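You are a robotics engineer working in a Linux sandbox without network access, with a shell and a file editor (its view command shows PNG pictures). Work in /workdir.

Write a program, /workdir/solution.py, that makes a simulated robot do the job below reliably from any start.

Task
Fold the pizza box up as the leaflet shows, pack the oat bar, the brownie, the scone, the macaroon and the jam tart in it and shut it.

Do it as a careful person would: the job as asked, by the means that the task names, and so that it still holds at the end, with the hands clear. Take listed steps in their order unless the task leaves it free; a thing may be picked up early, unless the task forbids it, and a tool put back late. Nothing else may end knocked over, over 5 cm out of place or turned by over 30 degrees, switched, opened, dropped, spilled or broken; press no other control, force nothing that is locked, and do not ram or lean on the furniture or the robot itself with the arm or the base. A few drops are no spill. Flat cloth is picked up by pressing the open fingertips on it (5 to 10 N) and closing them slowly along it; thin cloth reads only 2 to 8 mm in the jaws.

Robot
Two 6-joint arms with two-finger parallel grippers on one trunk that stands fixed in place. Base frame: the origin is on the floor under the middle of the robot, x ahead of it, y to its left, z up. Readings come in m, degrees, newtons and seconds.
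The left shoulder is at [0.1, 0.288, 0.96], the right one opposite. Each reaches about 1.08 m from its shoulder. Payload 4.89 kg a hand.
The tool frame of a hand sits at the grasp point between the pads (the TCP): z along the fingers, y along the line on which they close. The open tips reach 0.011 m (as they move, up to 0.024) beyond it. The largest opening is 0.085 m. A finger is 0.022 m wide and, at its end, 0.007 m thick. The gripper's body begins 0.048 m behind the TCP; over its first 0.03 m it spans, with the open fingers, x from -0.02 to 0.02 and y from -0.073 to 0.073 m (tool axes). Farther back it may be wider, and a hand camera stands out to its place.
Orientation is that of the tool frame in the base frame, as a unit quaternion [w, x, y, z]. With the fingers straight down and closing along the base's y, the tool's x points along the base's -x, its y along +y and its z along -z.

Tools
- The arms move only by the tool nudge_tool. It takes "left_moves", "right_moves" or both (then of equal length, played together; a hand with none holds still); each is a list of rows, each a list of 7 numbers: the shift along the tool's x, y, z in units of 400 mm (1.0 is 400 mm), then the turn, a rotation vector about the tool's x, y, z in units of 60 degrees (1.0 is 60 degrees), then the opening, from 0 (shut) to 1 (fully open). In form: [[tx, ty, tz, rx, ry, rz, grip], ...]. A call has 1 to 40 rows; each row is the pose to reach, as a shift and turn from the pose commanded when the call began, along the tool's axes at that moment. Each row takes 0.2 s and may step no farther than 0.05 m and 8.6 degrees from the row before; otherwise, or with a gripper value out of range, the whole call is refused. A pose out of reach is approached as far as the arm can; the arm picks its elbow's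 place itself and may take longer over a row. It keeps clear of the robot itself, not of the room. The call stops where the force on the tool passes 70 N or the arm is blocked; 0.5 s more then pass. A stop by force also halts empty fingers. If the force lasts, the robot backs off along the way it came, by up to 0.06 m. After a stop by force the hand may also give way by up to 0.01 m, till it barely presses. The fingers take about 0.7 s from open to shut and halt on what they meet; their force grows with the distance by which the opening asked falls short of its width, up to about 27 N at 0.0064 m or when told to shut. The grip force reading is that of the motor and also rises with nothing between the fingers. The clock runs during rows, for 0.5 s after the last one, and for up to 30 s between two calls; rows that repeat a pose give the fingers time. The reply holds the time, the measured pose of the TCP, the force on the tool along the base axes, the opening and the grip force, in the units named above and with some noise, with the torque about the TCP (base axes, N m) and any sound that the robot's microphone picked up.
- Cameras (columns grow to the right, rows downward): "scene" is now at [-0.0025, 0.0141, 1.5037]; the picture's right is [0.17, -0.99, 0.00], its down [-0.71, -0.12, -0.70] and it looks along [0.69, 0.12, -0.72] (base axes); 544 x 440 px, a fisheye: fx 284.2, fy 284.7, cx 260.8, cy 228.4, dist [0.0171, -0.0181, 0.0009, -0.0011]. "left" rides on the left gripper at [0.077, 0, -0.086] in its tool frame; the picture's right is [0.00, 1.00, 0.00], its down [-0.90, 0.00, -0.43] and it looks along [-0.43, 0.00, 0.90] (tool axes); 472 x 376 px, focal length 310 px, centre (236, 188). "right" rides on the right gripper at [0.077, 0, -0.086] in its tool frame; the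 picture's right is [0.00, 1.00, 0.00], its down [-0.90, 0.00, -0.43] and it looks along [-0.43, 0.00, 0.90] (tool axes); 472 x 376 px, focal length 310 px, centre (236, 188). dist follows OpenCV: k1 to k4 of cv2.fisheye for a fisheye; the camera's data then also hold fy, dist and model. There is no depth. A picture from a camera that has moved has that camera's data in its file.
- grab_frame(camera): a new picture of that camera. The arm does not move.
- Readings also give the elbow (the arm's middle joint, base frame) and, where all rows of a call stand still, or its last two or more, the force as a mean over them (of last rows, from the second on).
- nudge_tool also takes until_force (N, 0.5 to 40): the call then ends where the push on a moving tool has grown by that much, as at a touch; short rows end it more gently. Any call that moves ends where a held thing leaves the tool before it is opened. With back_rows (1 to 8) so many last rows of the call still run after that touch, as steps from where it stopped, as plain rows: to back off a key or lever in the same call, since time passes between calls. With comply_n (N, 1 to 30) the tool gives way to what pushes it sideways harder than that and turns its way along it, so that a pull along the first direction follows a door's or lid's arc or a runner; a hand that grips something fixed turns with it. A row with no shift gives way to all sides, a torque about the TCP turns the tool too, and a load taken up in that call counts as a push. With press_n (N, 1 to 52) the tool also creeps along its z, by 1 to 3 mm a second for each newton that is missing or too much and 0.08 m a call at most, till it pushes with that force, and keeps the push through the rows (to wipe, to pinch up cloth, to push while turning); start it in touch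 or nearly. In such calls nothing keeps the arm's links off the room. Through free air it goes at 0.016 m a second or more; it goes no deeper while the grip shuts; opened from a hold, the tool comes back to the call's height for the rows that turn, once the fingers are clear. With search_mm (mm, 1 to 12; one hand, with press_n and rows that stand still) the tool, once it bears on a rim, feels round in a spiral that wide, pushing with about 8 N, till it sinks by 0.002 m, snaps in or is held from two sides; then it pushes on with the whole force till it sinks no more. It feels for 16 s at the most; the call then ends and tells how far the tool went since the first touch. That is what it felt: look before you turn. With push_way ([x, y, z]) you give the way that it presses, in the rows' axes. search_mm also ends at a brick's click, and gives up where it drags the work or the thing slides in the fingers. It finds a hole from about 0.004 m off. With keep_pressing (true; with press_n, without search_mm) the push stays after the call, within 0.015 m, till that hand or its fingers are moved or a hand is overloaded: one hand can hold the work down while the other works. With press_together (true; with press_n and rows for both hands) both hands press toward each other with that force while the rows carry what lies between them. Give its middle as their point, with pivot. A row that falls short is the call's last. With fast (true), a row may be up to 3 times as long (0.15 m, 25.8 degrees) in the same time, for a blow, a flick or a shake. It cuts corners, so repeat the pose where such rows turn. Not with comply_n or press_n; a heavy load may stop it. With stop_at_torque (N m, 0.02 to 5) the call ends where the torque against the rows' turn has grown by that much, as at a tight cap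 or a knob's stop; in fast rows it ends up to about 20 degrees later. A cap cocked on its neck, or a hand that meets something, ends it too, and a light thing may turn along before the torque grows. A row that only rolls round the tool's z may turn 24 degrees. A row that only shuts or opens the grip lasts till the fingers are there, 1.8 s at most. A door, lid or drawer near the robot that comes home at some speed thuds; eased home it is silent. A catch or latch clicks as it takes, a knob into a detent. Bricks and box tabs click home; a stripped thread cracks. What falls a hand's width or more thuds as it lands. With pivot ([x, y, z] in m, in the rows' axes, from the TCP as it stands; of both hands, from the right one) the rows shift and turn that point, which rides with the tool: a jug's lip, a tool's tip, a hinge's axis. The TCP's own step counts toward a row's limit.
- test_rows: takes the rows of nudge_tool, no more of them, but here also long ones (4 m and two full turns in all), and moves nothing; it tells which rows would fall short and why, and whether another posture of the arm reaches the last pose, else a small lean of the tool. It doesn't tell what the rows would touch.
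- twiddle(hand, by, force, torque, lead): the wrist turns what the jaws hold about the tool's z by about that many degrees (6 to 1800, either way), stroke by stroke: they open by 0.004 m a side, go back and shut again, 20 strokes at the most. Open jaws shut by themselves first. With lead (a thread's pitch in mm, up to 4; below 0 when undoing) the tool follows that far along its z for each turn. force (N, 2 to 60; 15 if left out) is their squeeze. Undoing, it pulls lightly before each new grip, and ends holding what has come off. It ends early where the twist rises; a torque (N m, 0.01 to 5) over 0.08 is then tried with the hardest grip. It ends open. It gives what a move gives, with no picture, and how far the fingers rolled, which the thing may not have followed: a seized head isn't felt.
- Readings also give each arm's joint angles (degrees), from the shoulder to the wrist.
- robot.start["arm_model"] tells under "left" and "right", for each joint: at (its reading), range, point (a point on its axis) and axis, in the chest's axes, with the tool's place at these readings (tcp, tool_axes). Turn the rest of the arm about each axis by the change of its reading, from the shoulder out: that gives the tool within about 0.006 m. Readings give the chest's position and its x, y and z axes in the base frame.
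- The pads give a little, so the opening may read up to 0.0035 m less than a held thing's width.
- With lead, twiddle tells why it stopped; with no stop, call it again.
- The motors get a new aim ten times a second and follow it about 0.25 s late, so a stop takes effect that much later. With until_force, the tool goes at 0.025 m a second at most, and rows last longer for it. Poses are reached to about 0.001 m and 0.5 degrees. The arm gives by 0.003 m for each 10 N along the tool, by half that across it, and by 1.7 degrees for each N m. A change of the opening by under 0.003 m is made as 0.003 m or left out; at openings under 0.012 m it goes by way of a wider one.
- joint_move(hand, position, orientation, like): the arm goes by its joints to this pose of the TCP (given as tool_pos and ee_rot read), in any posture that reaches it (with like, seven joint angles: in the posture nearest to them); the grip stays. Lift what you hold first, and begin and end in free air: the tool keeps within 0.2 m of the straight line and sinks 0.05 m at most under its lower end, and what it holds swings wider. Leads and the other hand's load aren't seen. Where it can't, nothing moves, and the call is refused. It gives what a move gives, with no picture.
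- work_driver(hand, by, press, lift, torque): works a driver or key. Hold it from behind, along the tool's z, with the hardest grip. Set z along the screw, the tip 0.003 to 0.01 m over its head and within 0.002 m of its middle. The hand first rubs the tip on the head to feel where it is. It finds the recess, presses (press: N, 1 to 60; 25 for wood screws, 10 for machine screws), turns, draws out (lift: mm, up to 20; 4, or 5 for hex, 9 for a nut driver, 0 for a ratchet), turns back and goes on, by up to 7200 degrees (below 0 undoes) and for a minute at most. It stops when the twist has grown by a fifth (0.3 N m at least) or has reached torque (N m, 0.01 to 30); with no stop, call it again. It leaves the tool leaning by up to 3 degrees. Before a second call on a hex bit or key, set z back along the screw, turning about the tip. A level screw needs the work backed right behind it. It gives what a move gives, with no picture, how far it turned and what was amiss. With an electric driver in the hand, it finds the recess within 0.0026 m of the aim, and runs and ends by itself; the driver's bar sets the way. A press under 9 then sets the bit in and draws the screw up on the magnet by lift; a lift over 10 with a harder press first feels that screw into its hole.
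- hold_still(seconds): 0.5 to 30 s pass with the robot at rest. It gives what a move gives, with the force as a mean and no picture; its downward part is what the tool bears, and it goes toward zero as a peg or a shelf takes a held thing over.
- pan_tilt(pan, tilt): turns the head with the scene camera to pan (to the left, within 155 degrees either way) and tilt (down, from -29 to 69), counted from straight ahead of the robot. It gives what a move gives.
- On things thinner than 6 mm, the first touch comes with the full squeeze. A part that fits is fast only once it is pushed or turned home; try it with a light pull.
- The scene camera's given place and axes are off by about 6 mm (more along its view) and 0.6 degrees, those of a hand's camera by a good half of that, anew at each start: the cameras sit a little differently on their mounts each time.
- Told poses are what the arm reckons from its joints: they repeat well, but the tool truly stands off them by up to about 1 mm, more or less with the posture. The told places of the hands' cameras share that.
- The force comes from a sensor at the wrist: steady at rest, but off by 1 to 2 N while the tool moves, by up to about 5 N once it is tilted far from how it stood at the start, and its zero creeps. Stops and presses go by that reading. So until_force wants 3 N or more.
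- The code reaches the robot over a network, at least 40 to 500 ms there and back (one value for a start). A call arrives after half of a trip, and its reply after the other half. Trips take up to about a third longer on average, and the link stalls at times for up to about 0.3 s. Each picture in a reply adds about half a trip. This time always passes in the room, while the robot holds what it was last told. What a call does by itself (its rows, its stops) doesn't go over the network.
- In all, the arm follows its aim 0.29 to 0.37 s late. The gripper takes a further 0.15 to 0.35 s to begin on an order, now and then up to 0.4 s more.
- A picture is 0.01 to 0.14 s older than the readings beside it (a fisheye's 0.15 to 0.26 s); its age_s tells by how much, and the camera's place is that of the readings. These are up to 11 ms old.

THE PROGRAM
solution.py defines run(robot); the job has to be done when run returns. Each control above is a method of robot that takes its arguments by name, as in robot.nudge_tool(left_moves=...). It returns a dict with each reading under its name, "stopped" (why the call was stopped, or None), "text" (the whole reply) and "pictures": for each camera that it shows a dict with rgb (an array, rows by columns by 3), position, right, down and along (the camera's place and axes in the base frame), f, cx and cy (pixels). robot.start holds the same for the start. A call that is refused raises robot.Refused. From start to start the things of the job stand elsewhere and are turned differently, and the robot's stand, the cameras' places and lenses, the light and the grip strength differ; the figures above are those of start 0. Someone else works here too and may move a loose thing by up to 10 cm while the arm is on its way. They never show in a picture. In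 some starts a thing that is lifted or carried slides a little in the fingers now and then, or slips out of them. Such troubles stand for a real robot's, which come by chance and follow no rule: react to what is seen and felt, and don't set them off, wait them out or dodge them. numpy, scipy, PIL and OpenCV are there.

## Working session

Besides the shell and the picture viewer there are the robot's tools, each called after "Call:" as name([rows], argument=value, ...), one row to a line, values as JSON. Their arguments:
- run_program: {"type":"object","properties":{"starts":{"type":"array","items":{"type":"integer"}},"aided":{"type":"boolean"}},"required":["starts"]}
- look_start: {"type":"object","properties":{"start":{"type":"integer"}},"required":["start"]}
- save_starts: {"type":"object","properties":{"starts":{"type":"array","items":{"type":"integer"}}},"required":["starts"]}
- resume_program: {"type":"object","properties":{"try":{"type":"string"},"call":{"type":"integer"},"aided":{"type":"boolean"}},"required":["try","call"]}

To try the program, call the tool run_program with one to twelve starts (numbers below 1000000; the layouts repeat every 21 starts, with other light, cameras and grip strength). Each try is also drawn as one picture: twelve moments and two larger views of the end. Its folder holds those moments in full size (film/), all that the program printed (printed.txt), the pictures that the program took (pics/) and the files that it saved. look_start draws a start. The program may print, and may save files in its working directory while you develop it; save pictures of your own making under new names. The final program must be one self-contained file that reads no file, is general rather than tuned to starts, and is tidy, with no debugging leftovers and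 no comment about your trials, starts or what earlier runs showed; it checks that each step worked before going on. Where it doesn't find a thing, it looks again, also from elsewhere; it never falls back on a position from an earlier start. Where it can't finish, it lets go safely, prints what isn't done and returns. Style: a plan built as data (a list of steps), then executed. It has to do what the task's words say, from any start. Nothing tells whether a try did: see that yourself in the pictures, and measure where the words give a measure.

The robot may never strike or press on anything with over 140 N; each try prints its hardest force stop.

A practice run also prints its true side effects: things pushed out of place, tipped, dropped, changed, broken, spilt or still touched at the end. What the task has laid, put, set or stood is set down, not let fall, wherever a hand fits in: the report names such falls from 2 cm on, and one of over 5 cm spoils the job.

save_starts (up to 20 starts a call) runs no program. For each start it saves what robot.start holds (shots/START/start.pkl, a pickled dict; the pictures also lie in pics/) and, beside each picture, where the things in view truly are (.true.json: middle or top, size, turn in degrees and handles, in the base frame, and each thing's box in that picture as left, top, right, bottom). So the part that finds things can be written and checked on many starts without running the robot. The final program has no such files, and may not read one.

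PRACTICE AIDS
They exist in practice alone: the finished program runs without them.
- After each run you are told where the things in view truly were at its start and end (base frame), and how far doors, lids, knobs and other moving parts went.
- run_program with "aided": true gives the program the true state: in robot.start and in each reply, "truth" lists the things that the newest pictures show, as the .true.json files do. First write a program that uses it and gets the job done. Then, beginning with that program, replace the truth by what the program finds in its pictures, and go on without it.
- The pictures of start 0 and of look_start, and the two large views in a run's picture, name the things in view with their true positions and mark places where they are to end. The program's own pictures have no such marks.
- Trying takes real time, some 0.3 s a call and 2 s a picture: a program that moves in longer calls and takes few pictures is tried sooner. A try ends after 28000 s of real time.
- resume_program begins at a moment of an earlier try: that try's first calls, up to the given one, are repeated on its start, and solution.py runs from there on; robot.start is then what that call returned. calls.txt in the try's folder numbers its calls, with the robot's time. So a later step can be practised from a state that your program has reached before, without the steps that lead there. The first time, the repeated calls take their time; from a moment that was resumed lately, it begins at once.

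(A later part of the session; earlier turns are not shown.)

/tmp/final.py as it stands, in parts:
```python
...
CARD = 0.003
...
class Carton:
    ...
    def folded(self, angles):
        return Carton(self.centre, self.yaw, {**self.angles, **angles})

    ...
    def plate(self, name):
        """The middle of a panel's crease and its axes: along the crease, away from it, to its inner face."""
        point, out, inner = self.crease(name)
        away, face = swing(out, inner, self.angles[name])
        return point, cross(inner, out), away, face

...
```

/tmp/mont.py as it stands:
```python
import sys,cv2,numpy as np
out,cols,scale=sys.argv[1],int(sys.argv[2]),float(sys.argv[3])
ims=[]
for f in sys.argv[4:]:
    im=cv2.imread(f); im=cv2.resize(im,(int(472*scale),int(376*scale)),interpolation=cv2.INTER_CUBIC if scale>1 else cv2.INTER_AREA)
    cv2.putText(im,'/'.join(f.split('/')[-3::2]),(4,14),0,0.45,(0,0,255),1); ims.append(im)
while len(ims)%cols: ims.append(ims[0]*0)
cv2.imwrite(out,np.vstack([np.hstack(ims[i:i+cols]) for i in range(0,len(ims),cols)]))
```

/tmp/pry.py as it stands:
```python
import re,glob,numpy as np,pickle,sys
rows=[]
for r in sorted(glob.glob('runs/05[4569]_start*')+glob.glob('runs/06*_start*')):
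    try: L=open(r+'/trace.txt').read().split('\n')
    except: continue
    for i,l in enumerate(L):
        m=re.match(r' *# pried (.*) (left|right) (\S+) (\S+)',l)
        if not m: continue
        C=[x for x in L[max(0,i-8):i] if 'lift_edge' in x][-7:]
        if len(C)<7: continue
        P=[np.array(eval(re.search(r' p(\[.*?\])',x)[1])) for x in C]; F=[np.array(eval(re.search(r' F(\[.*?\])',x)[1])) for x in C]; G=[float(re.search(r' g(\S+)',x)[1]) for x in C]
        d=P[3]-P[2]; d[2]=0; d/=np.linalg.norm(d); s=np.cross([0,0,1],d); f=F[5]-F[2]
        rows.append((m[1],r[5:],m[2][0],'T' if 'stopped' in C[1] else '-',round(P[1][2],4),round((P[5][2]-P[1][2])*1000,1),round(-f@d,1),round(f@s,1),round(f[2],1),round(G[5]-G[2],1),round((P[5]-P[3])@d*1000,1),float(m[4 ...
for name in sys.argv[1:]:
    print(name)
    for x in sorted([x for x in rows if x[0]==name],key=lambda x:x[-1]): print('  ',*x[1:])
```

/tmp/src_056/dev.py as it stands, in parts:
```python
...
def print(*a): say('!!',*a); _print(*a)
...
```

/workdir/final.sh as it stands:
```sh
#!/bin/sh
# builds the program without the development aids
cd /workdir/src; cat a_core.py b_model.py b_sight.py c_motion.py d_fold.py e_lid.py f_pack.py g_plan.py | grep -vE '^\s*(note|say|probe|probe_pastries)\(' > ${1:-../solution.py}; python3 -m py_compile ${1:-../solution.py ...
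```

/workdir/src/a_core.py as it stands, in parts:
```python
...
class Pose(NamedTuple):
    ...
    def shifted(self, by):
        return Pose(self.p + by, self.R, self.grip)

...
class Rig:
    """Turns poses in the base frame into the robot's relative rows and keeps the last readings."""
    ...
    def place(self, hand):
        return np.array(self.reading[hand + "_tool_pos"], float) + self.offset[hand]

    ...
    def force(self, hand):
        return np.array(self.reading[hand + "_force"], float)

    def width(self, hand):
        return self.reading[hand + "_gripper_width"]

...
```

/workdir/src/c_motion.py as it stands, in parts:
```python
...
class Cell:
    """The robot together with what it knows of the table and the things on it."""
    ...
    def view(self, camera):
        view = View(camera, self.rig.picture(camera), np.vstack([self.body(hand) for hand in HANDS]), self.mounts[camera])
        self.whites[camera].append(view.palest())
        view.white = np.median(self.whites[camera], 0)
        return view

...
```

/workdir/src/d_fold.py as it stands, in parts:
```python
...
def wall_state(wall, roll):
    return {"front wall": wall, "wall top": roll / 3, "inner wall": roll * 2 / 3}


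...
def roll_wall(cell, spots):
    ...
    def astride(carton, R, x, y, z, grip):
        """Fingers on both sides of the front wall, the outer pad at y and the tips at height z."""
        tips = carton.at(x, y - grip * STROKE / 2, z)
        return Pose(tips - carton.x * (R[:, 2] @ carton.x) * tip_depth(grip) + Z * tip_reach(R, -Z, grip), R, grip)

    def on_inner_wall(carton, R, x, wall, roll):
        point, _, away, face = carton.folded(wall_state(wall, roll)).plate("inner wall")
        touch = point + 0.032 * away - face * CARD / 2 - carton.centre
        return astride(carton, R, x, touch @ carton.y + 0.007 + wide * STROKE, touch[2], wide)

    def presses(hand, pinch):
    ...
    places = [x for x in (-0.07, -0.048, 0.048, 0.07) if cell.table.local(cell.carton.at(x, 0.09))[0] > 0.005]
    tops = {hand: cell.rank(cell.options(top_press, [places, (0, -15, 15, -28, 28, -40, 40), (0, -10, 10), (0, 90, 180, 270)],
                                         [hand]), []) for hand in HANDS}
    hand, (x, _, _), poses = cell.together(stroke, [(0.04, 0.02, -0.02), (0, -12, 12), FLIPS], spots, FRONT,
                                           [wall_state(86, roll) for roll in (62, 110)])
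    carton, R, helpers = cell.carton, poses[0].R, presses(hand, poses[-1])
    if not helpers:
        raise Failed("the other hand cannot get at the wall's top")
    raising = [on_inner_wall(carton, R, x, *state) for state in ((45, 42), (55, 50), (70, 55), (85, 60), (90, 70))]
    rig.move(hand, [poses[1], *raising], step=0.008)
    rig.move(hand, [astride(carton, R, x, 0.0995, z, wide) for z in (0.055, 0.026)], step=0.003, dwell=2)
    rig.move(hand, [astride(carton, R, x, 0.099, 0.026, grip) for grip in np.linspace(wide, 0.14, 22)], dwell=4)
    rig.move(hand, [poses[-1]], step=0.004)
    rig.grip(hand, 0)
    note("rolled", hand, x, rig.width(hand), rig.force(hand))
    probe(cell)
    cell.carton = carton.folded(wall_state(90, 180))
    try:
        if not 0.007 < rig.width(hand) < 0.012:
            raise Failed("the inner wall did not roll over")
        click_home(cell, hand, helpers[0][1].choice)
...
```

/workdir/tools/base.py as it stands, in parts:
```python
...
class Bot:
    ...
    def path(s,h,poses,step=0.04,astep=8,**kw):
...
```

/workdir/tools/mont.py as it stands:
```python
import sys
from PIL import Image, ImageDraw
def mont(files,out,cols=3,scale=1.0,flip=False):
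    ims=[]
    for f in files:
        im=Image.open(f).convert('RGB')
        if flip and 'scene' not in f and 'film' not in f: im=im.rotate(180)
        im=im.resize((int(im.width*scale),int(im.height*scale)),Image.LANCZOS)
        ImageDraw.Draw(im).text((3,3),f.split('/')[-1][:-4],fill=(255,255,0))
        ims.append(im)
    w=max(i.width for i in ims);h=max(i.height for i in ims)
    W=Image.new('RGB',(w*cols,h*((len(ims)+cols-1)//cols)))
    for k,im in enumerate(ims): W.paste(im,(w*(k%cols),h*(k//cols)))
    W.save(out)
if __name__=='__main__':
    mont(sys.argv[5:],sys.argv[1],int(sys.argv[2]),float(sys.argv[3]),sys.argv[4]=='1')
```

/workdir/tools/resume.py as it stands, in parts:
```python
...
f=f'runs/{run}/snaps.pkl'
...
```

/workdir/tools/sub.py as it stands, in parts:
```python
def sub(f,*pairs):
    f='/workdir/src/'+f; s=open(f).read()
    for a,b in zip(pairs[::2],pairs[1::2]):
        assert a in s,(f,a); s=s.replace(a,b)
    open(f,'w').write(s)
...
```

View /workdir/view/a.png

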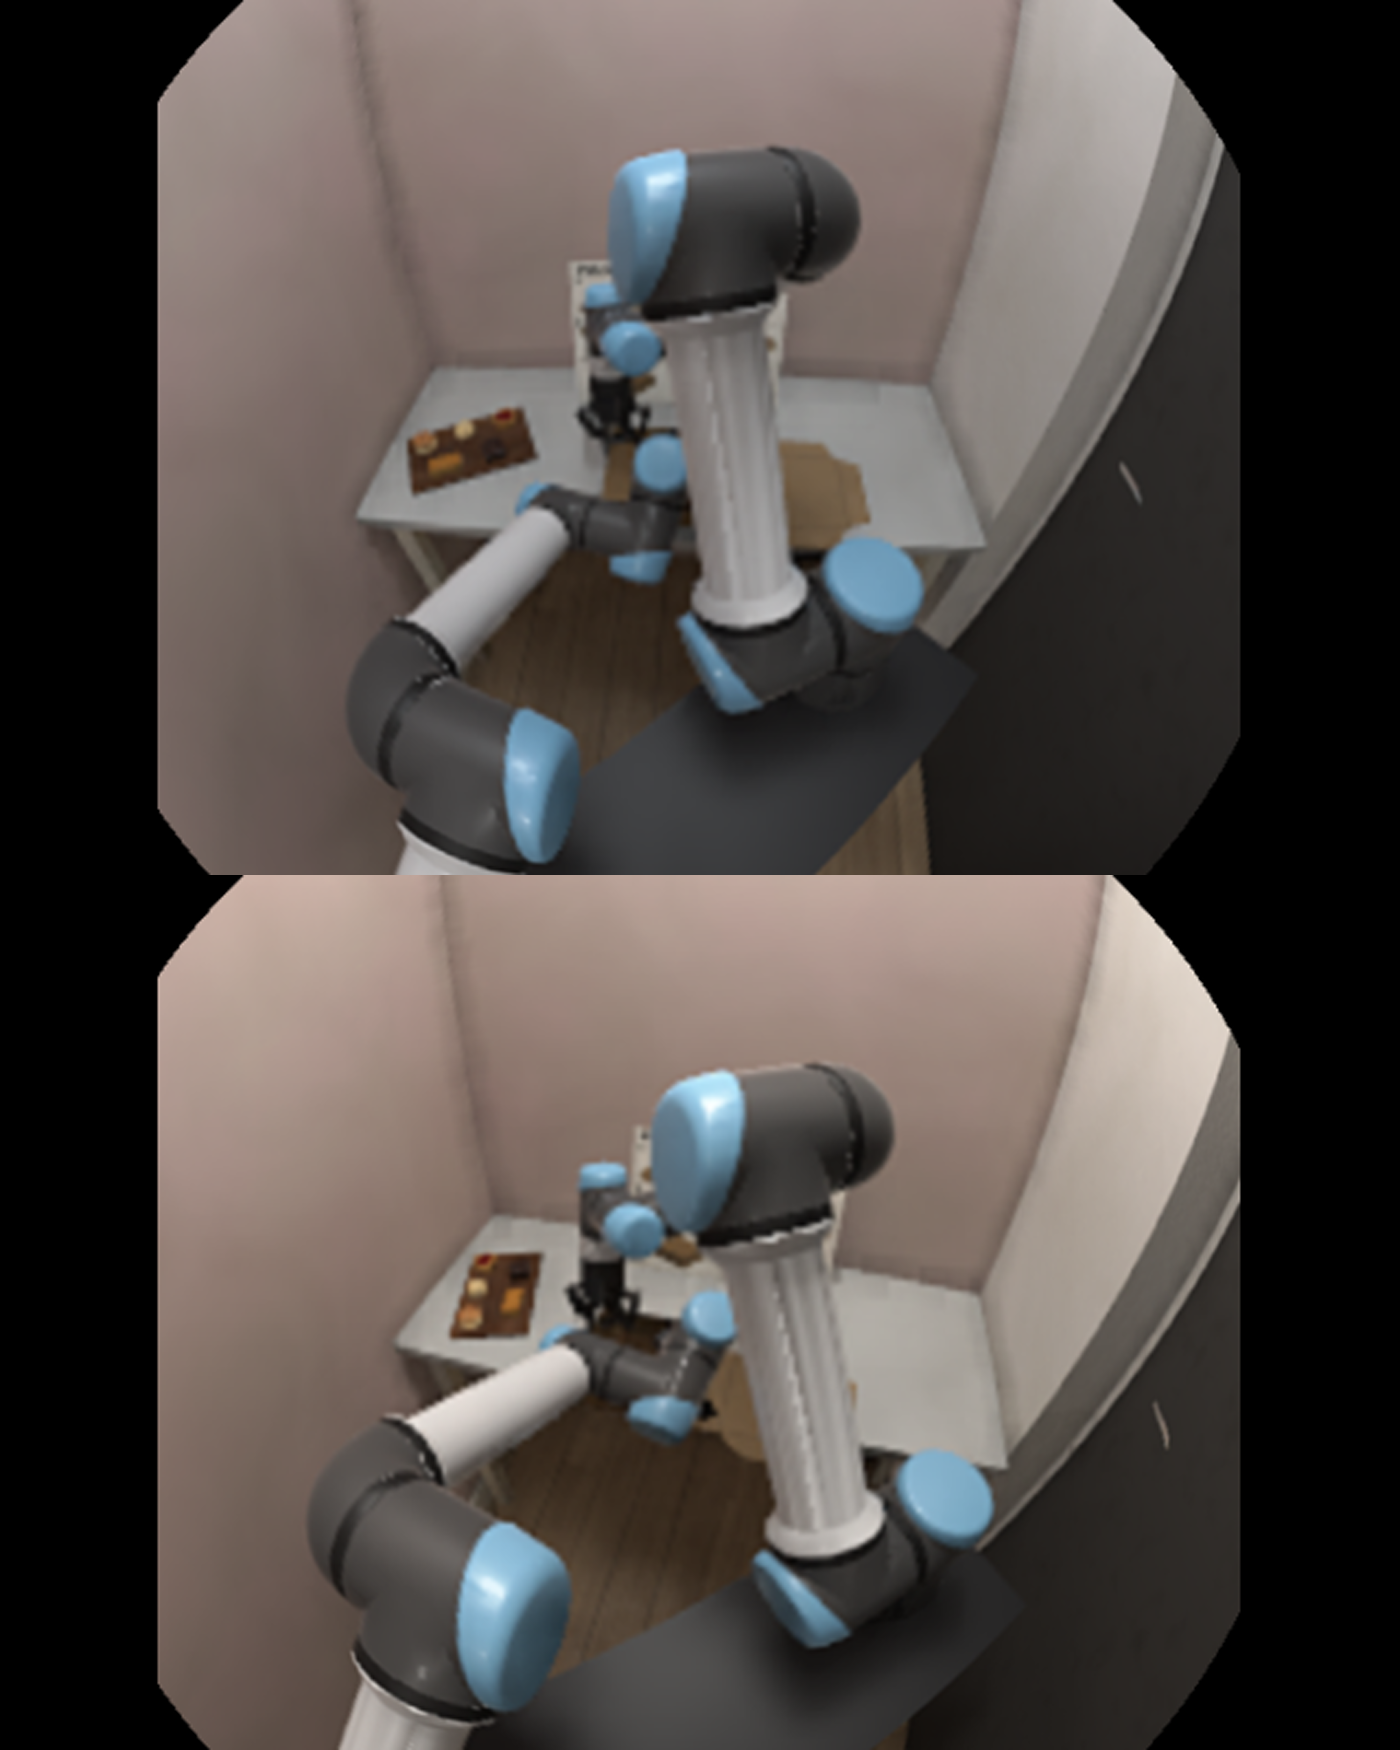

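```bash
cd /workdir; cat > src/exp.py <<'E'
import inspect
_move=Rig.move; CELL=[]
_ci=Cell.__init__
def ci(self,robot): _ci(self,robot); CELL.append(self)
Cell.__init__=ci
def angles(cell,hand,tag):
    cell.view(hand); T=cell.T; c=cell.carton; p=cell.rig.place(hand)-c.centre; f=cell.rig.force(hand)
    print(tag,len(LOG)-1,{SHORT[n]:round(T[k]['now']) for n,k in NAMES.items() if k in T and SHORT[n] in('fw','wt','iw','ns','fs','nfe','ffe')},'p',(np.array([p@c.x,p@c.y,p[2]])*1000).round(1),'F',np.array([f@c.x,f@c.y,f[2]]).round(1),cell.rig.width(hand),cell.rig.reading[hand+'_finger_force'])
def move(self,hand,poses,step=0.04,**k):
    if inspect.stack(0)[1].function!='roll_wall' or len(poses)<2: return _move(self,hand,poses,step,**k)
    cell=CELL[0]
    if len(poses)==6: _move(self,hand,poses,step,**k); angles(cell,hand,'raised')
    elif len(poses)==2:
        _move(self,hand,poses[:1],step); angles(cell,hand,'55')
        for dz in (0.02,0.01,0): _move(self,hand,[poses[1].shifted(dz*Z)],step); angles(cell,hand,f'down {dz}')
    else:
        for a in range(0,12,3): _move(self,hand,poses[a:a+3],step); angles(cell,hand,f'shut {a}')
        raise SystemExit
Rig.move=move
E
python3 tools/resume.py 056_start371 'roll the front' 'roll the front' src/exp.py
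```

```text
try 056_start371 call 227
```

Call:
resume_program(try="056_start371", call=227, aided=true)

```text
start 371: the program ran to its end; ended at 733 s after 40 calls; force stops 0; side effects: bake box is still touched; bake box front is still touched; bake box inner is still touched; picture: runs/061_start371/film.png
truly, at the start (base frame, m): pizza box middle [0.574, -0.533, 0.741], turned 137.0 degrees; oat bar middle [0.806, -0.198, 0.76], turned 67.0 degrees; pizza box inside top [0.573, -0.534, 0.743], turned 137.0 degrees; brownie middle [0.774, -0.293, 0.762], turned -13.0 degrees; scone middle [0.897, -0.19, 0.763], turned 1.0 degrees; macaroon middle [0.871, -0.274, 0.763], turned -109.0 degrees; jam tart middle [0.841, -0.356, 0.76], turned -109.0 degrees; leaflet middle [0.69, -0.7, 0.888], turned -135.0 degrees; pizza box back wall middle [0.491, -0.622, 0.741], turned to -0.0 degrees (shut 90.0, open 0.0); pizza box right back ear middle [0.407, -0.542, 0.741], turned to 0.0 degrees (shut 90.0, open 0.0); pizza box right side middle [0.489, -0.453, 0.741], turned to 0.0 degrees (shut 90.0, open 0.0); pizza box left back ear middle [0.576, -0.701, 0.741], turned to 0.0 degrees (shut 90.0, open 0.0); pizza box left side middle [0.66, -0.613, 0.741], turned to 0.0 degrees (shut 90.0, open 0.0); pizza box lid middle [0.411, -0.707, 0.741], turned to 0.0 degrees (shut 90.0, open 0.0); pizza box right lid wing middle [0.331, -0.636, 0.741], turned to 0.0 degrees (shut 90.0, open 0.0); pizza box left lid wing middle [0.487, -0.782, 0.741], turned to 0.0 degrees (shut 90.0, open 0.0)
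truly, at the end (base frame, m): pizza box middle [0.497, -0.494, 0.741], turned 135.0 degrees; oat bar middle [0.806, -0.198, 0.76], turned 67.0 degrees; pizza box inside top [0.496, -0.495, 0.743], turned 135.0 degrees; brownie middle [0.774, -0.293, 0.762], turned -13.0 degrees; scone middle [0.897, -0.19, 0.763], turned 1.0 degrees; macaroon middle [0.871, -0.274, 0.763], turned -109.0 degrees; jam tart middle [0.841, -0.356, 0.76], turned -109.0 degrees; pizza box left front ear middle [0.609, -0.477, 0.771], turned to 94.0 degrees (shut 90.0, open 0.0); pizza box wall top middle [0.563, -0.427, 0.795], turned to 27.0 degrees (shut 90.0, open 0.0); pizza box inner wall middle [0.545, -0.446, 0.796], turned to 66.2 degrees (shut 90.0, open 0.0); pizza box front wall middle [0.565, -0.426, 0.767], turned to 90.9 degrees (shut 90.0, open 0.0); pizza box right side middle [0.429, -0.427, 0.766], turned to 80.6 degrees (shut 90.0, open 0.0); pizza box left side middle [0.565, -0.562, 0.766], turned to 80.0 degrees (shut 90.0, open 0.0); pizza box lid middle [0.329, -0.663, 0.742], turned to -0.1 degrees (shut 90.0, open 0.0); pizza box right lid wing middle [0.251, -0.59, 0.742], turned to -0.0 degrees (shut 90.0, open 0.0); leaflet middle [0.691, -0.701, 0.888], turned -135.0 degrees
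truly, parts that move: pizza box back wall turns from 90 (shut) to 0 (open) degrees: -0 at the start, -0 to 0.2 on the way, 0.2 at the end; pizza box right back ear turns from 90 (shut) to 0 (open) degrees: 0 at the start, -6.8 to 151.5 on the way, 90.1 at the end; pizza box right side turns from 90 (shut) to 0 (open) degrees: 0 at the start, 0 to 137.9 on the way, 80.6 at the end; pizza box left back ear turns from 90 (shut) to 0 (open) degrees: 0 at the start, -5.3 to 152.5 on the way, 90.7 at the end; pizza box left side turns from 90 (shut) to 0 (open) degrees: 0 at the start, 0 to 137.1 on the way, 80 at the end; pizza box lid turns from 90 (shut) to 0 (open) degrees: 0 at the start, -0.1 to 0 on the way, -0.1 at the end; pizza box right lid wing turns from 90 (shut) to 0 (open) degrees: 0 at the start, 0 to 0 on the way, -0 at the end; pizza box left lid wing turns from 90 (shut) to 0 (open) degrees: 0 at the start, 0 to 0.1 on the way, 0.1 at the end
raised 1 {'fw': 91, 'wt': 23, 'iw': 35, 'ns': 81, 'fs': 80, 'ffe': 93} p [44.6 91.3 95.5] F [-0.3  2.1  4.3] 0.0405 0.1
55 2 {'fw': 88, 'wt': 30, 'iw': 48, 'ns': 81, 'fs': 80, 'ffe': 91} p [44.7 79.5 80.7] F [-3.2  0.5  5.7] 0.042 0.2
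down 0.02 3 {'fw': 90, 'wt': 30, 'iw': 51, 'ns': 81, 'fs': 80, 'ffe': 93} p [45.5 81.  73.8] F [-1.9  5.2 11.4] 0.0423 4.4
down 0.01 4 {'fw': 90, 'wt': 29, 'iw': 52, 'ns': 81, 'fs': 80, 'ffe': 93} p [45.6 81.8 64. ] F [-0.1  7.7 11.2] 0.044 6.4
down 0 5 {'fw': 90, 'wt': 28, 'iw': 53, 'ns': 81, 'fs': 80, 'ffe': 93} p [45.6 82.5 55.8] F [-5.   8.3 15.5] 0.0452 9.1
shut 0 6 {'fw': 91, 'wt': 25, 'iw': 60, 'ns': 81, 'fs': 80, 'ffe': 94} p [45.7 82.9 54.8] F [-0.2  6.9 11.7] 0.0432 7.0
shut 3 7 {'fw': 92, 'wt': 26, 'iw': 64, 'ns': 81, 'fs': 80, 'ffe': 97} p [46.  84.1 55.1] F [ 0.2  6.7 11.2] 0.0388 7.4
shut 6 8 {'fw': 92, 'wt': 26, 'iw': 66, 'ns': 81, 'fs': 80, 'ffe': 98} p [46.  85.8 55. ] F [ 0.4  4.1 11.5] 0.0355 7.2
shut 9 9 {'fw': 91, 'wt': 27, 'iw': 66, 'ns': 81, 'fs': 80, 'ffe': 94} p [46.  87.5 54.8] F [-2.   1.3 12.1] 0.0343 22.9
```

```bash
cd /workdir; ./final.sh; P=runs/061_start371/pics; python3 /tmp/mont.py view/a.png 3 1.0 $(ls $P/*right.png | tail -9)
```

```text
(no output)
```

View /workdir/view/a.png

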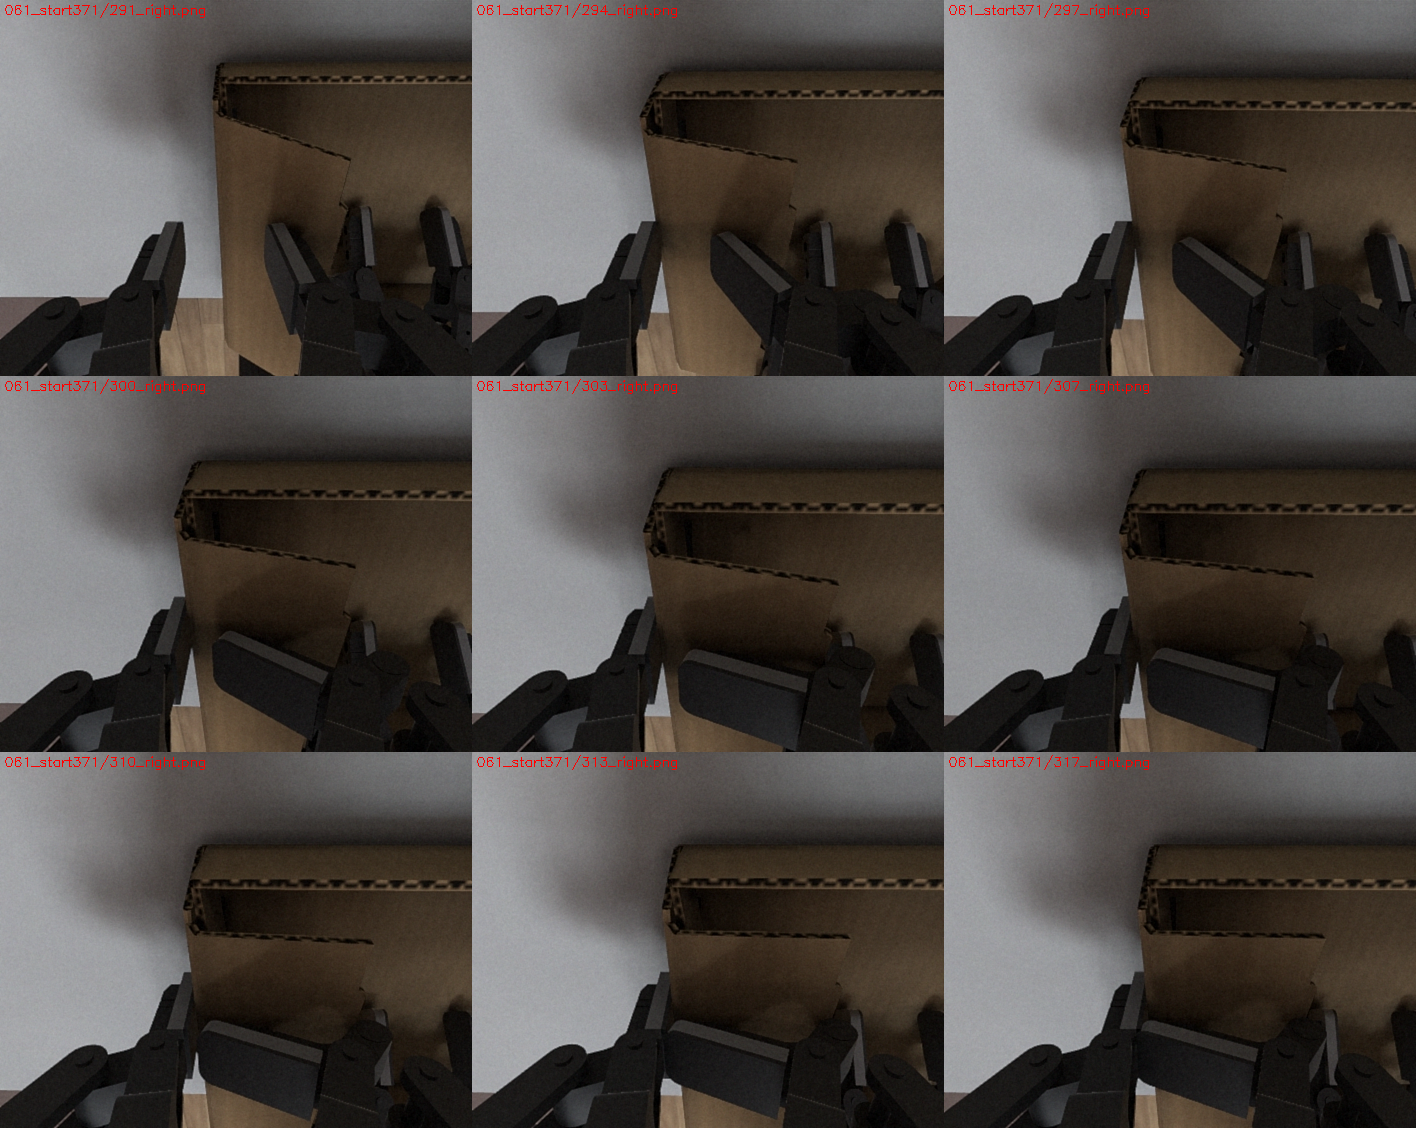

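```bash
cd /workdir; cat tools/sub.py; python3 - <<'E'
import sys; sys.path.insert(0,'tools')
from sub import sub
sub('d_fold.py','''    def on_inner_wall(carton, R, x, wall, roll):
        point, _, away, face = carton.folded(wall_state(wall, roll)).plate("inner wall")
        touch = point + 0.032 * away - face * CARD / 2 - carton.centre
''','''    def on_inner_wall(carton, R, x, wall, roll):
        """Under load the tip keeps to one spot or creeps toward the crease; dragged the other way, it would curl in."""
        point, _, away, face = carton.folded(wall_state(wall, roll)).plate("inner wall")
        touch = point + np.interp(wall + roll, (95, 145, 190), (0.032, 0.039, 0.037)) * away - face * CARD / 2 - carton.centre
''','''    raising = [on_inner_wall(carton, R, x, *state) for state in ((45, 42), (55, 50), (70, 55), (85, 60), (90, 70))]
    rig.move(hand, [poses[1], *raising], step=0.008)
    rig.move(hand, [astride(carton, R, x, 0.0995, z, wide) for z in (0.055, 0.026)], step=0.003, dwell=2)
''','''    raising = [on_inner_wall(carton, R, x, *state) for state in ((45, 42), (55, 50), (70, 55), (85, 60), (90, 70))]
    rolling = [on_inner_wall(carton, R, x, 90, roll) for roll in (85, 100, 115)]
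    rig.move(hand, [poses[1], *raising], step=0.008)
    rig.move(hand, [*rolling, poses[-2]], step=0.003, dwell=2)
''')
E
cat > src/exp.py <<'E'
import inspect
_move=Rig.move; CELL=[]
_ci=Cell.__init__
def ci(self,robot): _ci(self,robot); CELL.append(self)
Cell.__init__=ci
def angles(cell,hand,tag):
    cell.view(hand); T=cell.T; c=cell.carton; p=cell.rig.place(hand)-c.centre; f=cell.rig.force(hand); a=cell.rig.aim[hand].p-c.centre
    print(tag,len(LOG)-1,{SHORT[n]:round(T[k]['now']) for n,k in NAMES.items() if k in T and SHORT[n] in('fw','wt','iw')},'p',(np.array([p@c.x,p@c.y,p[2]])*1000).round(1),'aim',(np.array([a@c.x,a@c.y,a[2]])*1000).round(1),'F',np.array([f@c.x,f@c.y,f[2]]).round(1),cell.rig.width(hand),cell.rig.reading[hand+'_finger_force'])
def move(self,hand,poses,step=0.04,**k):
    if inspect.stack(0)[1].function!='roll_wall' or len(poses)<2: return _move(self,hand,poses,step,**k)
    cell=CELL[0]
    if len(poses)==6: _move(self,hand,poses[:4],step,**k); angles(cell,hand,'70'); _move(self,hand,poses[4:],step,**k); angles(cell,hand,'raised')
    elif len(poses)==4:
        for p in poses: _move(self,hand,[p],step); angles(cell,hand,'down')
    else:
        raise SystemExit
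Rig.move=move
E
python3 tools/resume.py 056_start371 'roll the front' 'roll the front' src/exp.py
```

```text
def sub(f,*pairs):
    f='/workdir/src/'+f; s=open(f).read()
    for a,b in zip(pairs[::2],pairs[1::2]):
        assert a in s,(f,a); s=s.replace(a,b)
    open(f,'w').write(s)
def between(f,a,b,new):
    f='/workdir/src/'+f; s=open(f).read(); i=s.index(a); j=s.index(b,i) if b else len(s); open(f,'w').write(s[:i]+new+s[j:])
try 056_start371 call 227
```

Call:
resume_program(try="056_start371", call=227, aided=true)

```text
start 371: the program ran to its end; ended at 675 s after 31 calls; force stops 0; side effects: bake box is still touched; bake box front is still touched; bake box inner is still touched; picture: runs/062_start371/film.png
truly, at the start (base frame, m): pizza box middle [0.574, -0.533, 0.741], turned 137.0 degrees; oat bar middle [0.806, -0.198, 0.76], turned 67.0 degrees; pizza box inside top [0.573, -0.534, 0.743], turned 137.0 degrees; brownie middle [0.774, -0.293, 0.762], turned -13.0 degrees; scone middle [0.897, -0.19, 0.763], turned 1.0 degrees; macaroon middle [0.871, -0.274, 0.763], turned -109.0 degrees; jam tart middle [0.841, -0.356, 0.76], turned -109.0 degrees; leaflet middle [0.69, -0.7, 0.888], turned -135.0 degrees; pizza box back wall middle [0.491, -0.622, 0.741], turned to -0.0 degrees (shut 90.0, open 0.0); pizza box right back ear middle [0.407, -0.542, 0.741], turned to 0.0 degrees (shut 90.0, open 0.0); pizza box right side middle [0.489, -0.453, 0.741], turned to 0.0 degrees (shut 90.0, open 0.0); pizza box left back ear middle [0.576, -0.701, 0.741], turned to 0.0 degrees (shut 90.0, open 0.0); pizza box left side middle [0.66, -0.613, 0.741], turned to 0.0 degrees (shut 90.0, open 0.0); pizza box lid middle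 [0.411, -0.707, 0.741], turned to 0.0 degrees (shut 90.0, open 0.0); pizza box right lid wing middle [0.331, -0.636, 0.741], turned to 0.0 degrees (shut 90.0, open 0.0); pizza box left lid wing middle [0.487, -0.782, 0.741], turned to 0.0 degrees (shut 90.0, open 0.0)
truly, at the end (base frame, m): pizza box middle [0.497, -0.493, 0.741], turned 135.0 degrees; oat bar middle [0.806, -0.198, 0.76], turned 67.0 degrees; pizza box inside top [0.495, -0.494, 0.743], turned 135.0 degrees; brownie middle [0.774, -0.293, 0.762], turned -13.0 degrees; scone middle [0.897, -0.19, 0.763], turned 1.0 degrees; macaroon middle [0.871, -0.274, 0.763], turned -109.0 degrees; jam tart middle [0.841, -0.356, 0.76], turned -109.0 degrees; pizza box left front ear middle [0.608, -0.473, 0.769], turned to 91.6 degrees (shut 90.0, open 0.0); pizza box inner wall middle [0.549, -0.44, 0.78], turned to 105.1 degrees (shut 90.0, open 0.0); pizza box wall top middle [0.563, -0.426, 0.795], turned to 28.3 degrees (shut 90.0, open 0.0); pizza box front wall middle [0.564, -0.424, 0.767], turned to 90.6 degrees (shut 90.0, open 0.0); pizza box right side middle [0.43, -0.427, 0.766], turned to 84.1 degrees (shut 90.0, open 0.0); pizza box left side middle [0.563, -0.559, 0.766], turned to 84.1 degrees (shut 90.0, open 0.0); pizza box lid middle [0.329, -0.662, 0.742], turned to -0.1 degrees (shut 90.0, open 0.0); pizza box right lid wing middle [0.251, -0.589, 0.742], turned to 0.0 degrees (shut 90.0, open 0.0); leaflet middle [0.691, -0.701, 0.888], turned -135.0 degrees
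truly, parts that move: pizza box back wall turns from 90 (shut) to 0 (open) degrees: -0 at the start, -0 to 0.2 on the way, 0.1 at the end; pizza box right back ear turns from 90 (shut) to 0 (open) degrees: 0 at the start, 0 to 90.2 on the way, 90.1 at the end; pizza box right side turns from 90 (shut) to 0 (open) degrees: 0 at the start, 0 to 84.1 on the way, 84.1 at the end; pizza box left back ear turns from 90 (shut) to 0 (open) degrees: 0 at the start, 0 to 90.8 on the way, 90.7 at the end; pizza box left side turns from 90 (shut) to 0 (open) degrees: 0 at the start, 0 to 84.1 on the way, 84.1 at the end; pizza box lid turns from 90 (shut) to 0 (open) degrees: 0 at the start, -0.2 to 0 on the way, -0.1 at the end; pizza box right lid wing turns from 90 (shut) to 0 (open) degrees: 0 at the start, 0 to 0 on the way, 0 at the end; pizza box left lid wing turns from 90 (shut) to 0 (open) degrees: 0 at the start, 0 to 0 on the way, 0 at the end
70 1 {'fw': 78, 'wt': 15, 'iw': 26} p [ 44.5 121.3 110.2] aim [ 44.6 121.2 110. ] F [-0.6  1.4  1.4] 0.0396 0.0
raised 2 {'fw': 90, 'wt': 23, 'iw': 38} p [44.5 84.6 98.1] aim [44.6 85.2 96.4] F [-0.6  1.2  5.3] 0.0405 0.5
down 3 {'fw': 87, 'wt': 30, 'iw': 49} p [44.9 82.1 88.1] aim [44.6 82.8 86.4] F [-0.6  1.6  5.5] 0.0405 0.5
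down 4 {'fw': 91, 'wt': 33, 'iw': 63} p [45.1 82.5 78.6] aim [44.6 82.9 76.4] F [-1.3  0.8  6. ] 0.0399 0.1
down 5 {'fw': 89, 'wt': 26, 'iw': 88} p [45.1 84.2 69.3] aim [44.6 85.  66.7] F [-0.9 -0.1  7.7] 0.0405 2.2
down 6 {'fw': 90, 'wt': 28, 'iw': 105} p [44.2 79.8 55.2] aim [44.6 79.5 50. ] F [-5.9  2.8 13.4] 0.0432 6.9
```

```bash
cd /workdir; P=runs/062_start371/pics; python3 /tmp/mont.py view/a.png 3 1.0 $(ls $P/*right.png | tail -6)
```

```text
(no output)
```

View /workdir/view/a.png

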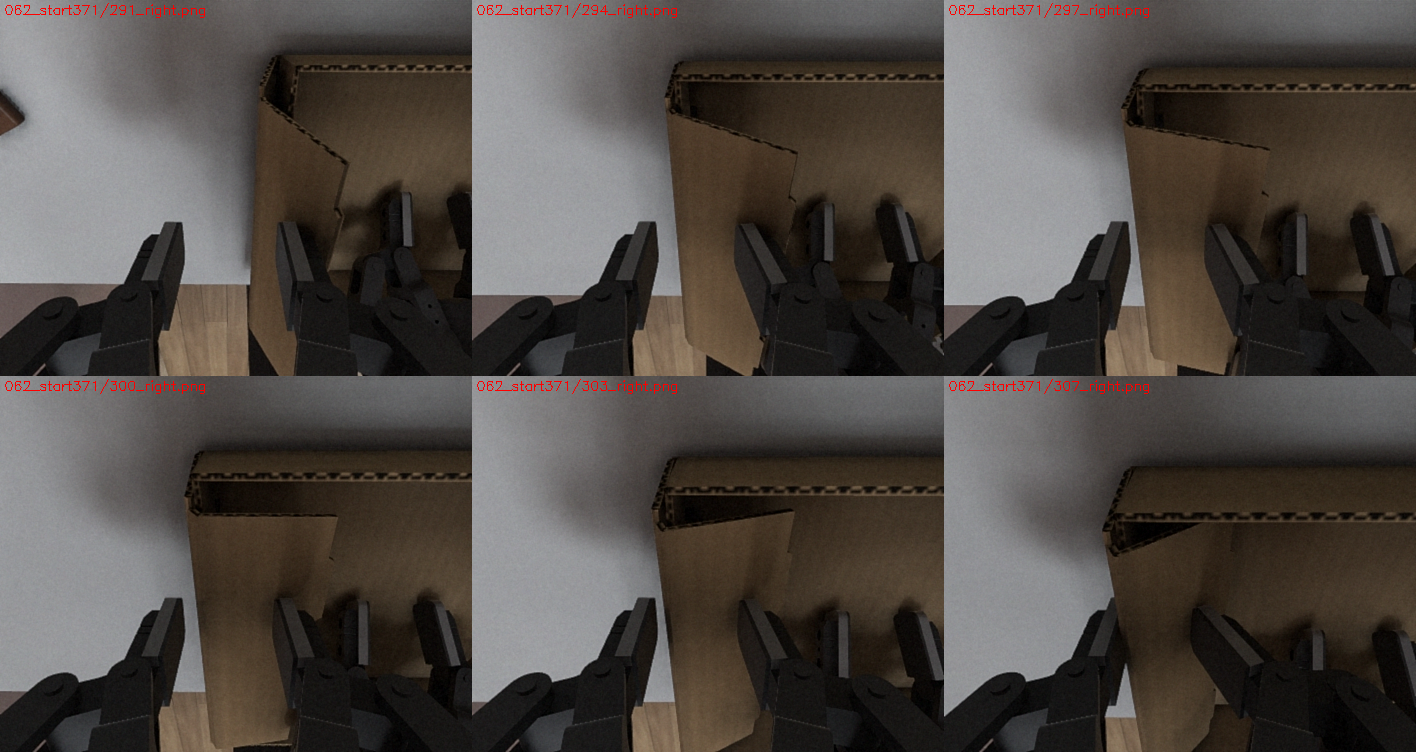

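```bash
cd /workdir; python3 /tmp/pry.py "near wing" "far wing" "flap" "inner wall" | awk '/^[a-z]/{print;n=0;next} {if($NF=="False"||n++<9)print}'; awk '/== fold the far wing/,/push_over/' runs/056_start371/trace.txt | cut -c1-170 | grep -v "hold_still\|grab_frame" | head -32
```

```text
near wing
   054_start212 r - 0.7597 -1.7 14.8 -3.7 0.5 -3.6 2.0 True
   054_start213 l - 0.7589 -2.1 13.1 -2.3 0.4 -3.3 2.0 True
   054_start214 r - 0.7582 -2.0 13.7 -3.5 1.3 5.4 3.0 True
   054_start220 r - 0.7588 -2.4 13.1 -0.5 1.6 -3.5 2.7 True
   054_start222 r - 0.7579 -1.5 14.6 -1.5 0.6 -4.6 2.4 True
   054_start223 r - 0.7582 -1.6 14.5 -2.3 0.0 -3.3 2.0 True
   054_start224 l - 0.7589 -1.9 14.4 2.6 1.0 0.3 2.8 True
   054_start225 r - 0.7601 -2.3 13.4 -4.2 0.6 -3.7 2.4 True
   054_start226 l - 0.7575 -2.3 14.6 -1.9 0.3 -4.6 1.6 True
far wing
   055_start318 r T 0.764 0.9 14.5 -0.5 -0.1 -1.2 0.5 False
   056_start371 r T 0.7651 0.6 14.7 2.4 -1.0 -2.6 1.6 False
   056_start371 r T 0.765 0.8 14.7 0.9 -1.3 -1.8 1.1 False
   056_start371 r T 0.7652 0.3 15.7 0.6 -0.6 -2.2 1.2 False
   056_start371 r T 0.7649 0.6 14.7 0.6 -0.1 -1.7 1.5 False
   054_start212 r T 0.7638 0.4 14.6 -3.9 0.6 -0.1 1.1 True
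   054_start213 r T 0.7643 0.3 15.3 0.7 -0.9 -3.4 0.6 True
   054_start214 r T 0.764 1.3 15.8 1.7 -0.7 -2.5 1.3 True
   054_start220 r T 0.7637 1.1 14.4 0.6 -1.3 1.4 1.2 True
   054_start222 r T 0.764 1.5 14.5 -1.2 -0.6 -4.1 1.8 True
   054_start223 r T 0.7634 1.4 15.2 0.9 -1.5 -4.5 1.9 True
   054_start224 r T 0.7644 0.3 14.6 1.7 -1.2 -2.3 1.6 True
   054_start224 r T 0.7645 0.7 14.8 2.2 -0.8 -2.1 1.4 True
   054_start225 r T 0.7642 0.4 15.2 -1.3 -0.6 -5.3 1.3 True
flap
   054_start212 r T 0.764 0.3 17.8 1.2 2.4 -3.4 0.5 True
   054_start213 r T 0.7643 -0.1 18.7 -1.6 3.9 -3.3 0.5 True
   054_start214 r T 0.764 -0.1 16.8 2.2 3.5 -0.6 0.5 True
   054_start220 r T 0.7636 0.1 17.0 -0.2 3.7 3.6 0.5 True
   054_start222 r T 0.764 0.1 18.1 0.9 3.9 -4.8 0.5 True
   054_start223 r T 0.7636 0.3 18.8 -1.8 3.2 -3.6 0.6 True
   054_start224 r T 0.7635 0.3 18.5 0.9 1.0 -2.9 1.3 True
   054_start225 r T 0.7641 0.0 16.6 1.7 2.8 -6.1 0.5 True
   054_start226 r T 0.7635 0.5 18.2 -0.0 5.0 -3.3 0.5 True
inner wall
   054_start212 l T 0.7644 0.1 15.7 0.9 2.6 -3.4 0.6 True
   054_start213 l T 0.7648 0.0 15.0 0.3 1.5 -2.5 0.7 True
   054_start214 l T 0.7637 0.1 16.3 0.0 2.4 2.8 0.6 True
   054_start220 l T 0.7636 0.5 17.3 1.7 3.4 -2.9 0.5 True
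   054_start222 l T 0.7636 0.5 14.9 1.2 3.5 1.4 0.5 True
   054_start223 l T 0.764 0.2 14.1 -0.1 4.2 -4.6 0.5 True
   054_start224 l T 0.7643 0.2 14.2 -0.8 2.4 -2.7 0.4 True
   054_start225 l T 0.764 0.2 16.1 0.9 3.1 -5.5 0.5 True
   054_start226 l T 0.7635 0.3 14.6 1.4 2.0 -1.5 0.6 True
== fold the far wing up
368 1103.1 right let_go<hold<together n3  p[0.3834, -0.5529, 0.79] F[-1.3, 1.9, 0.2] w0.0423 g0.1 oF[-0.0, -0.0, -0.0] stopped in row 3 (right hand): the held thing left 
369 1104.4 right let_go<hold n2  p[0.3833, -0.5541, 0.8068] F[-1.3, 1.3, 0.4] w0.0423 g0.1 oF[0.0, 0.0, -0.0]  
370 1105.6 right rise<let_go<hold n2  p[0.3833, -0.5535, 0.8418] F[-1.0, 0.7, 1.0] w0.0423 g0.1 oF[0.0, -0.0, 0.0]  
371 1107.7 right park<make_way<hold<together n6  p[0.3882, -0.6101, 1.0407] F[0.3, 0.9, 0.1] w0.0423 g0.0 oF[0.0, -0.0, 0.0]  
372 1117.5 left join<travel<hold<together n40  p[0.409, -0.4896, 0.865] F[0.2, -0.1, -0.5] w0.0428 g0.1 oF[0.0, 1.0, 0.0]  
373 1119.3 left join<travel<hold<together n5  p[0.4042, -0.4941, 0.8528] F[0.6, -0.3, -0.2] w0.0428 g0.1 oF[0.0, 1.0, 0.0]  
374 1123.6 left hold<together<lift_edge<fold_up n17 {'until_force': 8} p[0.4041, -0.494, 0.7722] F[1.0, -0.2, -0.8] w0.0428 g0.0 oF[-0.0, 1.0, -0.0]  
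375 1126.7 left press<hold<together<lift_edge n8 {'press_n': 40, 'keep_pressing': True} p[0.4047, -0.4937, 0.7666] F[-3.2, 8.5, 40.2] w0.0449 g10.9 oF[0.0, 1.0, 0.0]  
376 1130.2 right join<travel<look<together n8  p[0.4456, -0.5442, 0.9512] F[-0.1, 1.3, 0.2] w0.0848 g0.0 oF[-3.0, 8.0, 40.0]  
     look 38 right ok moved [-0.9 -2. ] err [-0.8 -1. ] 0.2 
379 1137.1 right join<travel<together<lift_edge n21  p[0.4434, -0.6804, 0.8446] F[-0.4, 2.2, 1.3] w0.0 g33.8 oF[-3.0, 8.0, 41.0]  
380 1138.6 right lift_edge<fold_up n3  p[0.4438, -0.6804, 0.7711] F[-0.4, 1.5, 0.9] w0.0 g33.7 oF[-4.0, 8.0, 40.0]  
381 1141.1 right lift_edge<fold_up n11 {'until_force': 4} p[0.4437, -0.6807, 0.7651] F[-0.6, 1.1, 2.3] w0.0 g33.6 oF[-3.0, 8.0, 40.0] stopped in row 9 (right hand): the f
382 1142.3 right lift_edge<fold_up n2  p[0.4433, -0.6802, 0.7651] F[0.4, 1.0, 1.5] w0.0 g33.6 oF[-3.0, 8.0, 40.0]  
383 1145.3 right lift_edge<fold_up n16 {'until_force': 4} p[0.4382, -0.6757, 0.7651] F[0.3, 0.6, 0.9] w0.0 g32.5 oF[-3.0, 8.0, 40.0] stopped in row 11 (right hand): the f
384 1147.2 right lift_edge<fold_up n5  p[0.4377, -0.6753, 0.7654] F[8.4, -7.0, 0.2] w0.0 g32.1 oF[-3.0, 8.0, 41.0]  
385 1148.9 right lift_edge<fold_up n4  p[0.4365, -0.6752, 0.7657] F[9.8, -10.5, 0.5] w0.0 g31.0 oF[-4.0, 9.0, 41.0]  
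386 1150.7 right along_arc<lift_edge<fold_up n5  p[0.4309, -0.6679, 0.7792] F[0.1, 1.0, 0.6] w0.0 g33.6 oF[-3.0, 8.0, 40.0]  
   # pried far wing right 11.3 -0.6
387 1152.0 right lift_edge<fold_up n2  p[0.4489, -0.6851, 0.7838] F[-0.9, 1.9, 1.1] w0.0 g33.4 oF[-4.0, 8.0, 40.0]  
388 1153.1 right lift_edge<fold_up n1  p[0.4432, -0.6795, 0.7719] F[0.3, 0.7, 1.3] w0.0 g34.5 oF[-4.0, 9.0, 41.0]  
389 1155.6 right lift_edge<fold_up n11 {'until_force': 4} p[0.4428, -0.6799, 0.765] F[0.1, 1.6, 2.1] w0.0 g33.6 oF[-4.0, 8.0, 40.0] stopped in row 9 (right hand): the for
390 1156.8 right lift_edge<fold_up n2  p[0.4429, -0.6799, 0.765] F[-0.4, 1.7, 2.1] w0.0 g33.7 oF[-3.0, 8.0, 40.0]  
391 1159.8 right lift_edge<fold_up n16 {'until_force': 4} p[0.4378, -0.675, 0.7655] F[-0.2, 1.0, 0.8] w0.0 g33.2 oF[-4.0, 8.0, 40.0] stopped in row 11 (right hand): the f
392 1161.7 right lift_edge<fold_up n5  p[0.4373, -0.6746, 0.7657] F[9.0, -7.3, 1.0] w0.0 g31.6 oF[-4.0, 8.0, 41.0]  
393 1163.2 right lift_edge<fold_up n3  p[0.4367, -0.6745, 0.7658] F[9.6, -9.1, 0.8] w0.0 g31.9 oF[-4.0, 8.0, 40.0]  
394 1165.1 right along_arc<lift_edge<fold_up n5  p[0.4299, -0.6683, 0.7796] F[-0.1, 1.6, 0.5] w0.0 g33.5 oF[-4.0, 8.0, 40.0]  
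   # pried far wing right 13.0 -0.4
395 1166.4 right lift_edge<fold_up n2  p[0.4488, -0.6854, 0.7841] F[-0.6, 1.8, 0.7] w0.0 g33.5 oF[-4.0, 7.0, 41.0]  
396 1167.5 right lift_edge<fold_up n1  p[0.4428, -0.6805, 0.7718] F[0.1, 1.7, 1.4] w0.0 g33.8 oF[-4.0, 8.0, 40.0]  
397 1169.9 right lift_edge<fold_up n11 {'until_force': 4} p[0.4428, -0.6803, 0.7652] F[-0.3, 1.8, 2.4] w0.0 g33.8 oF[-4.0, 7.0, 40.0] stopped in row 9 (right hand): the f
```

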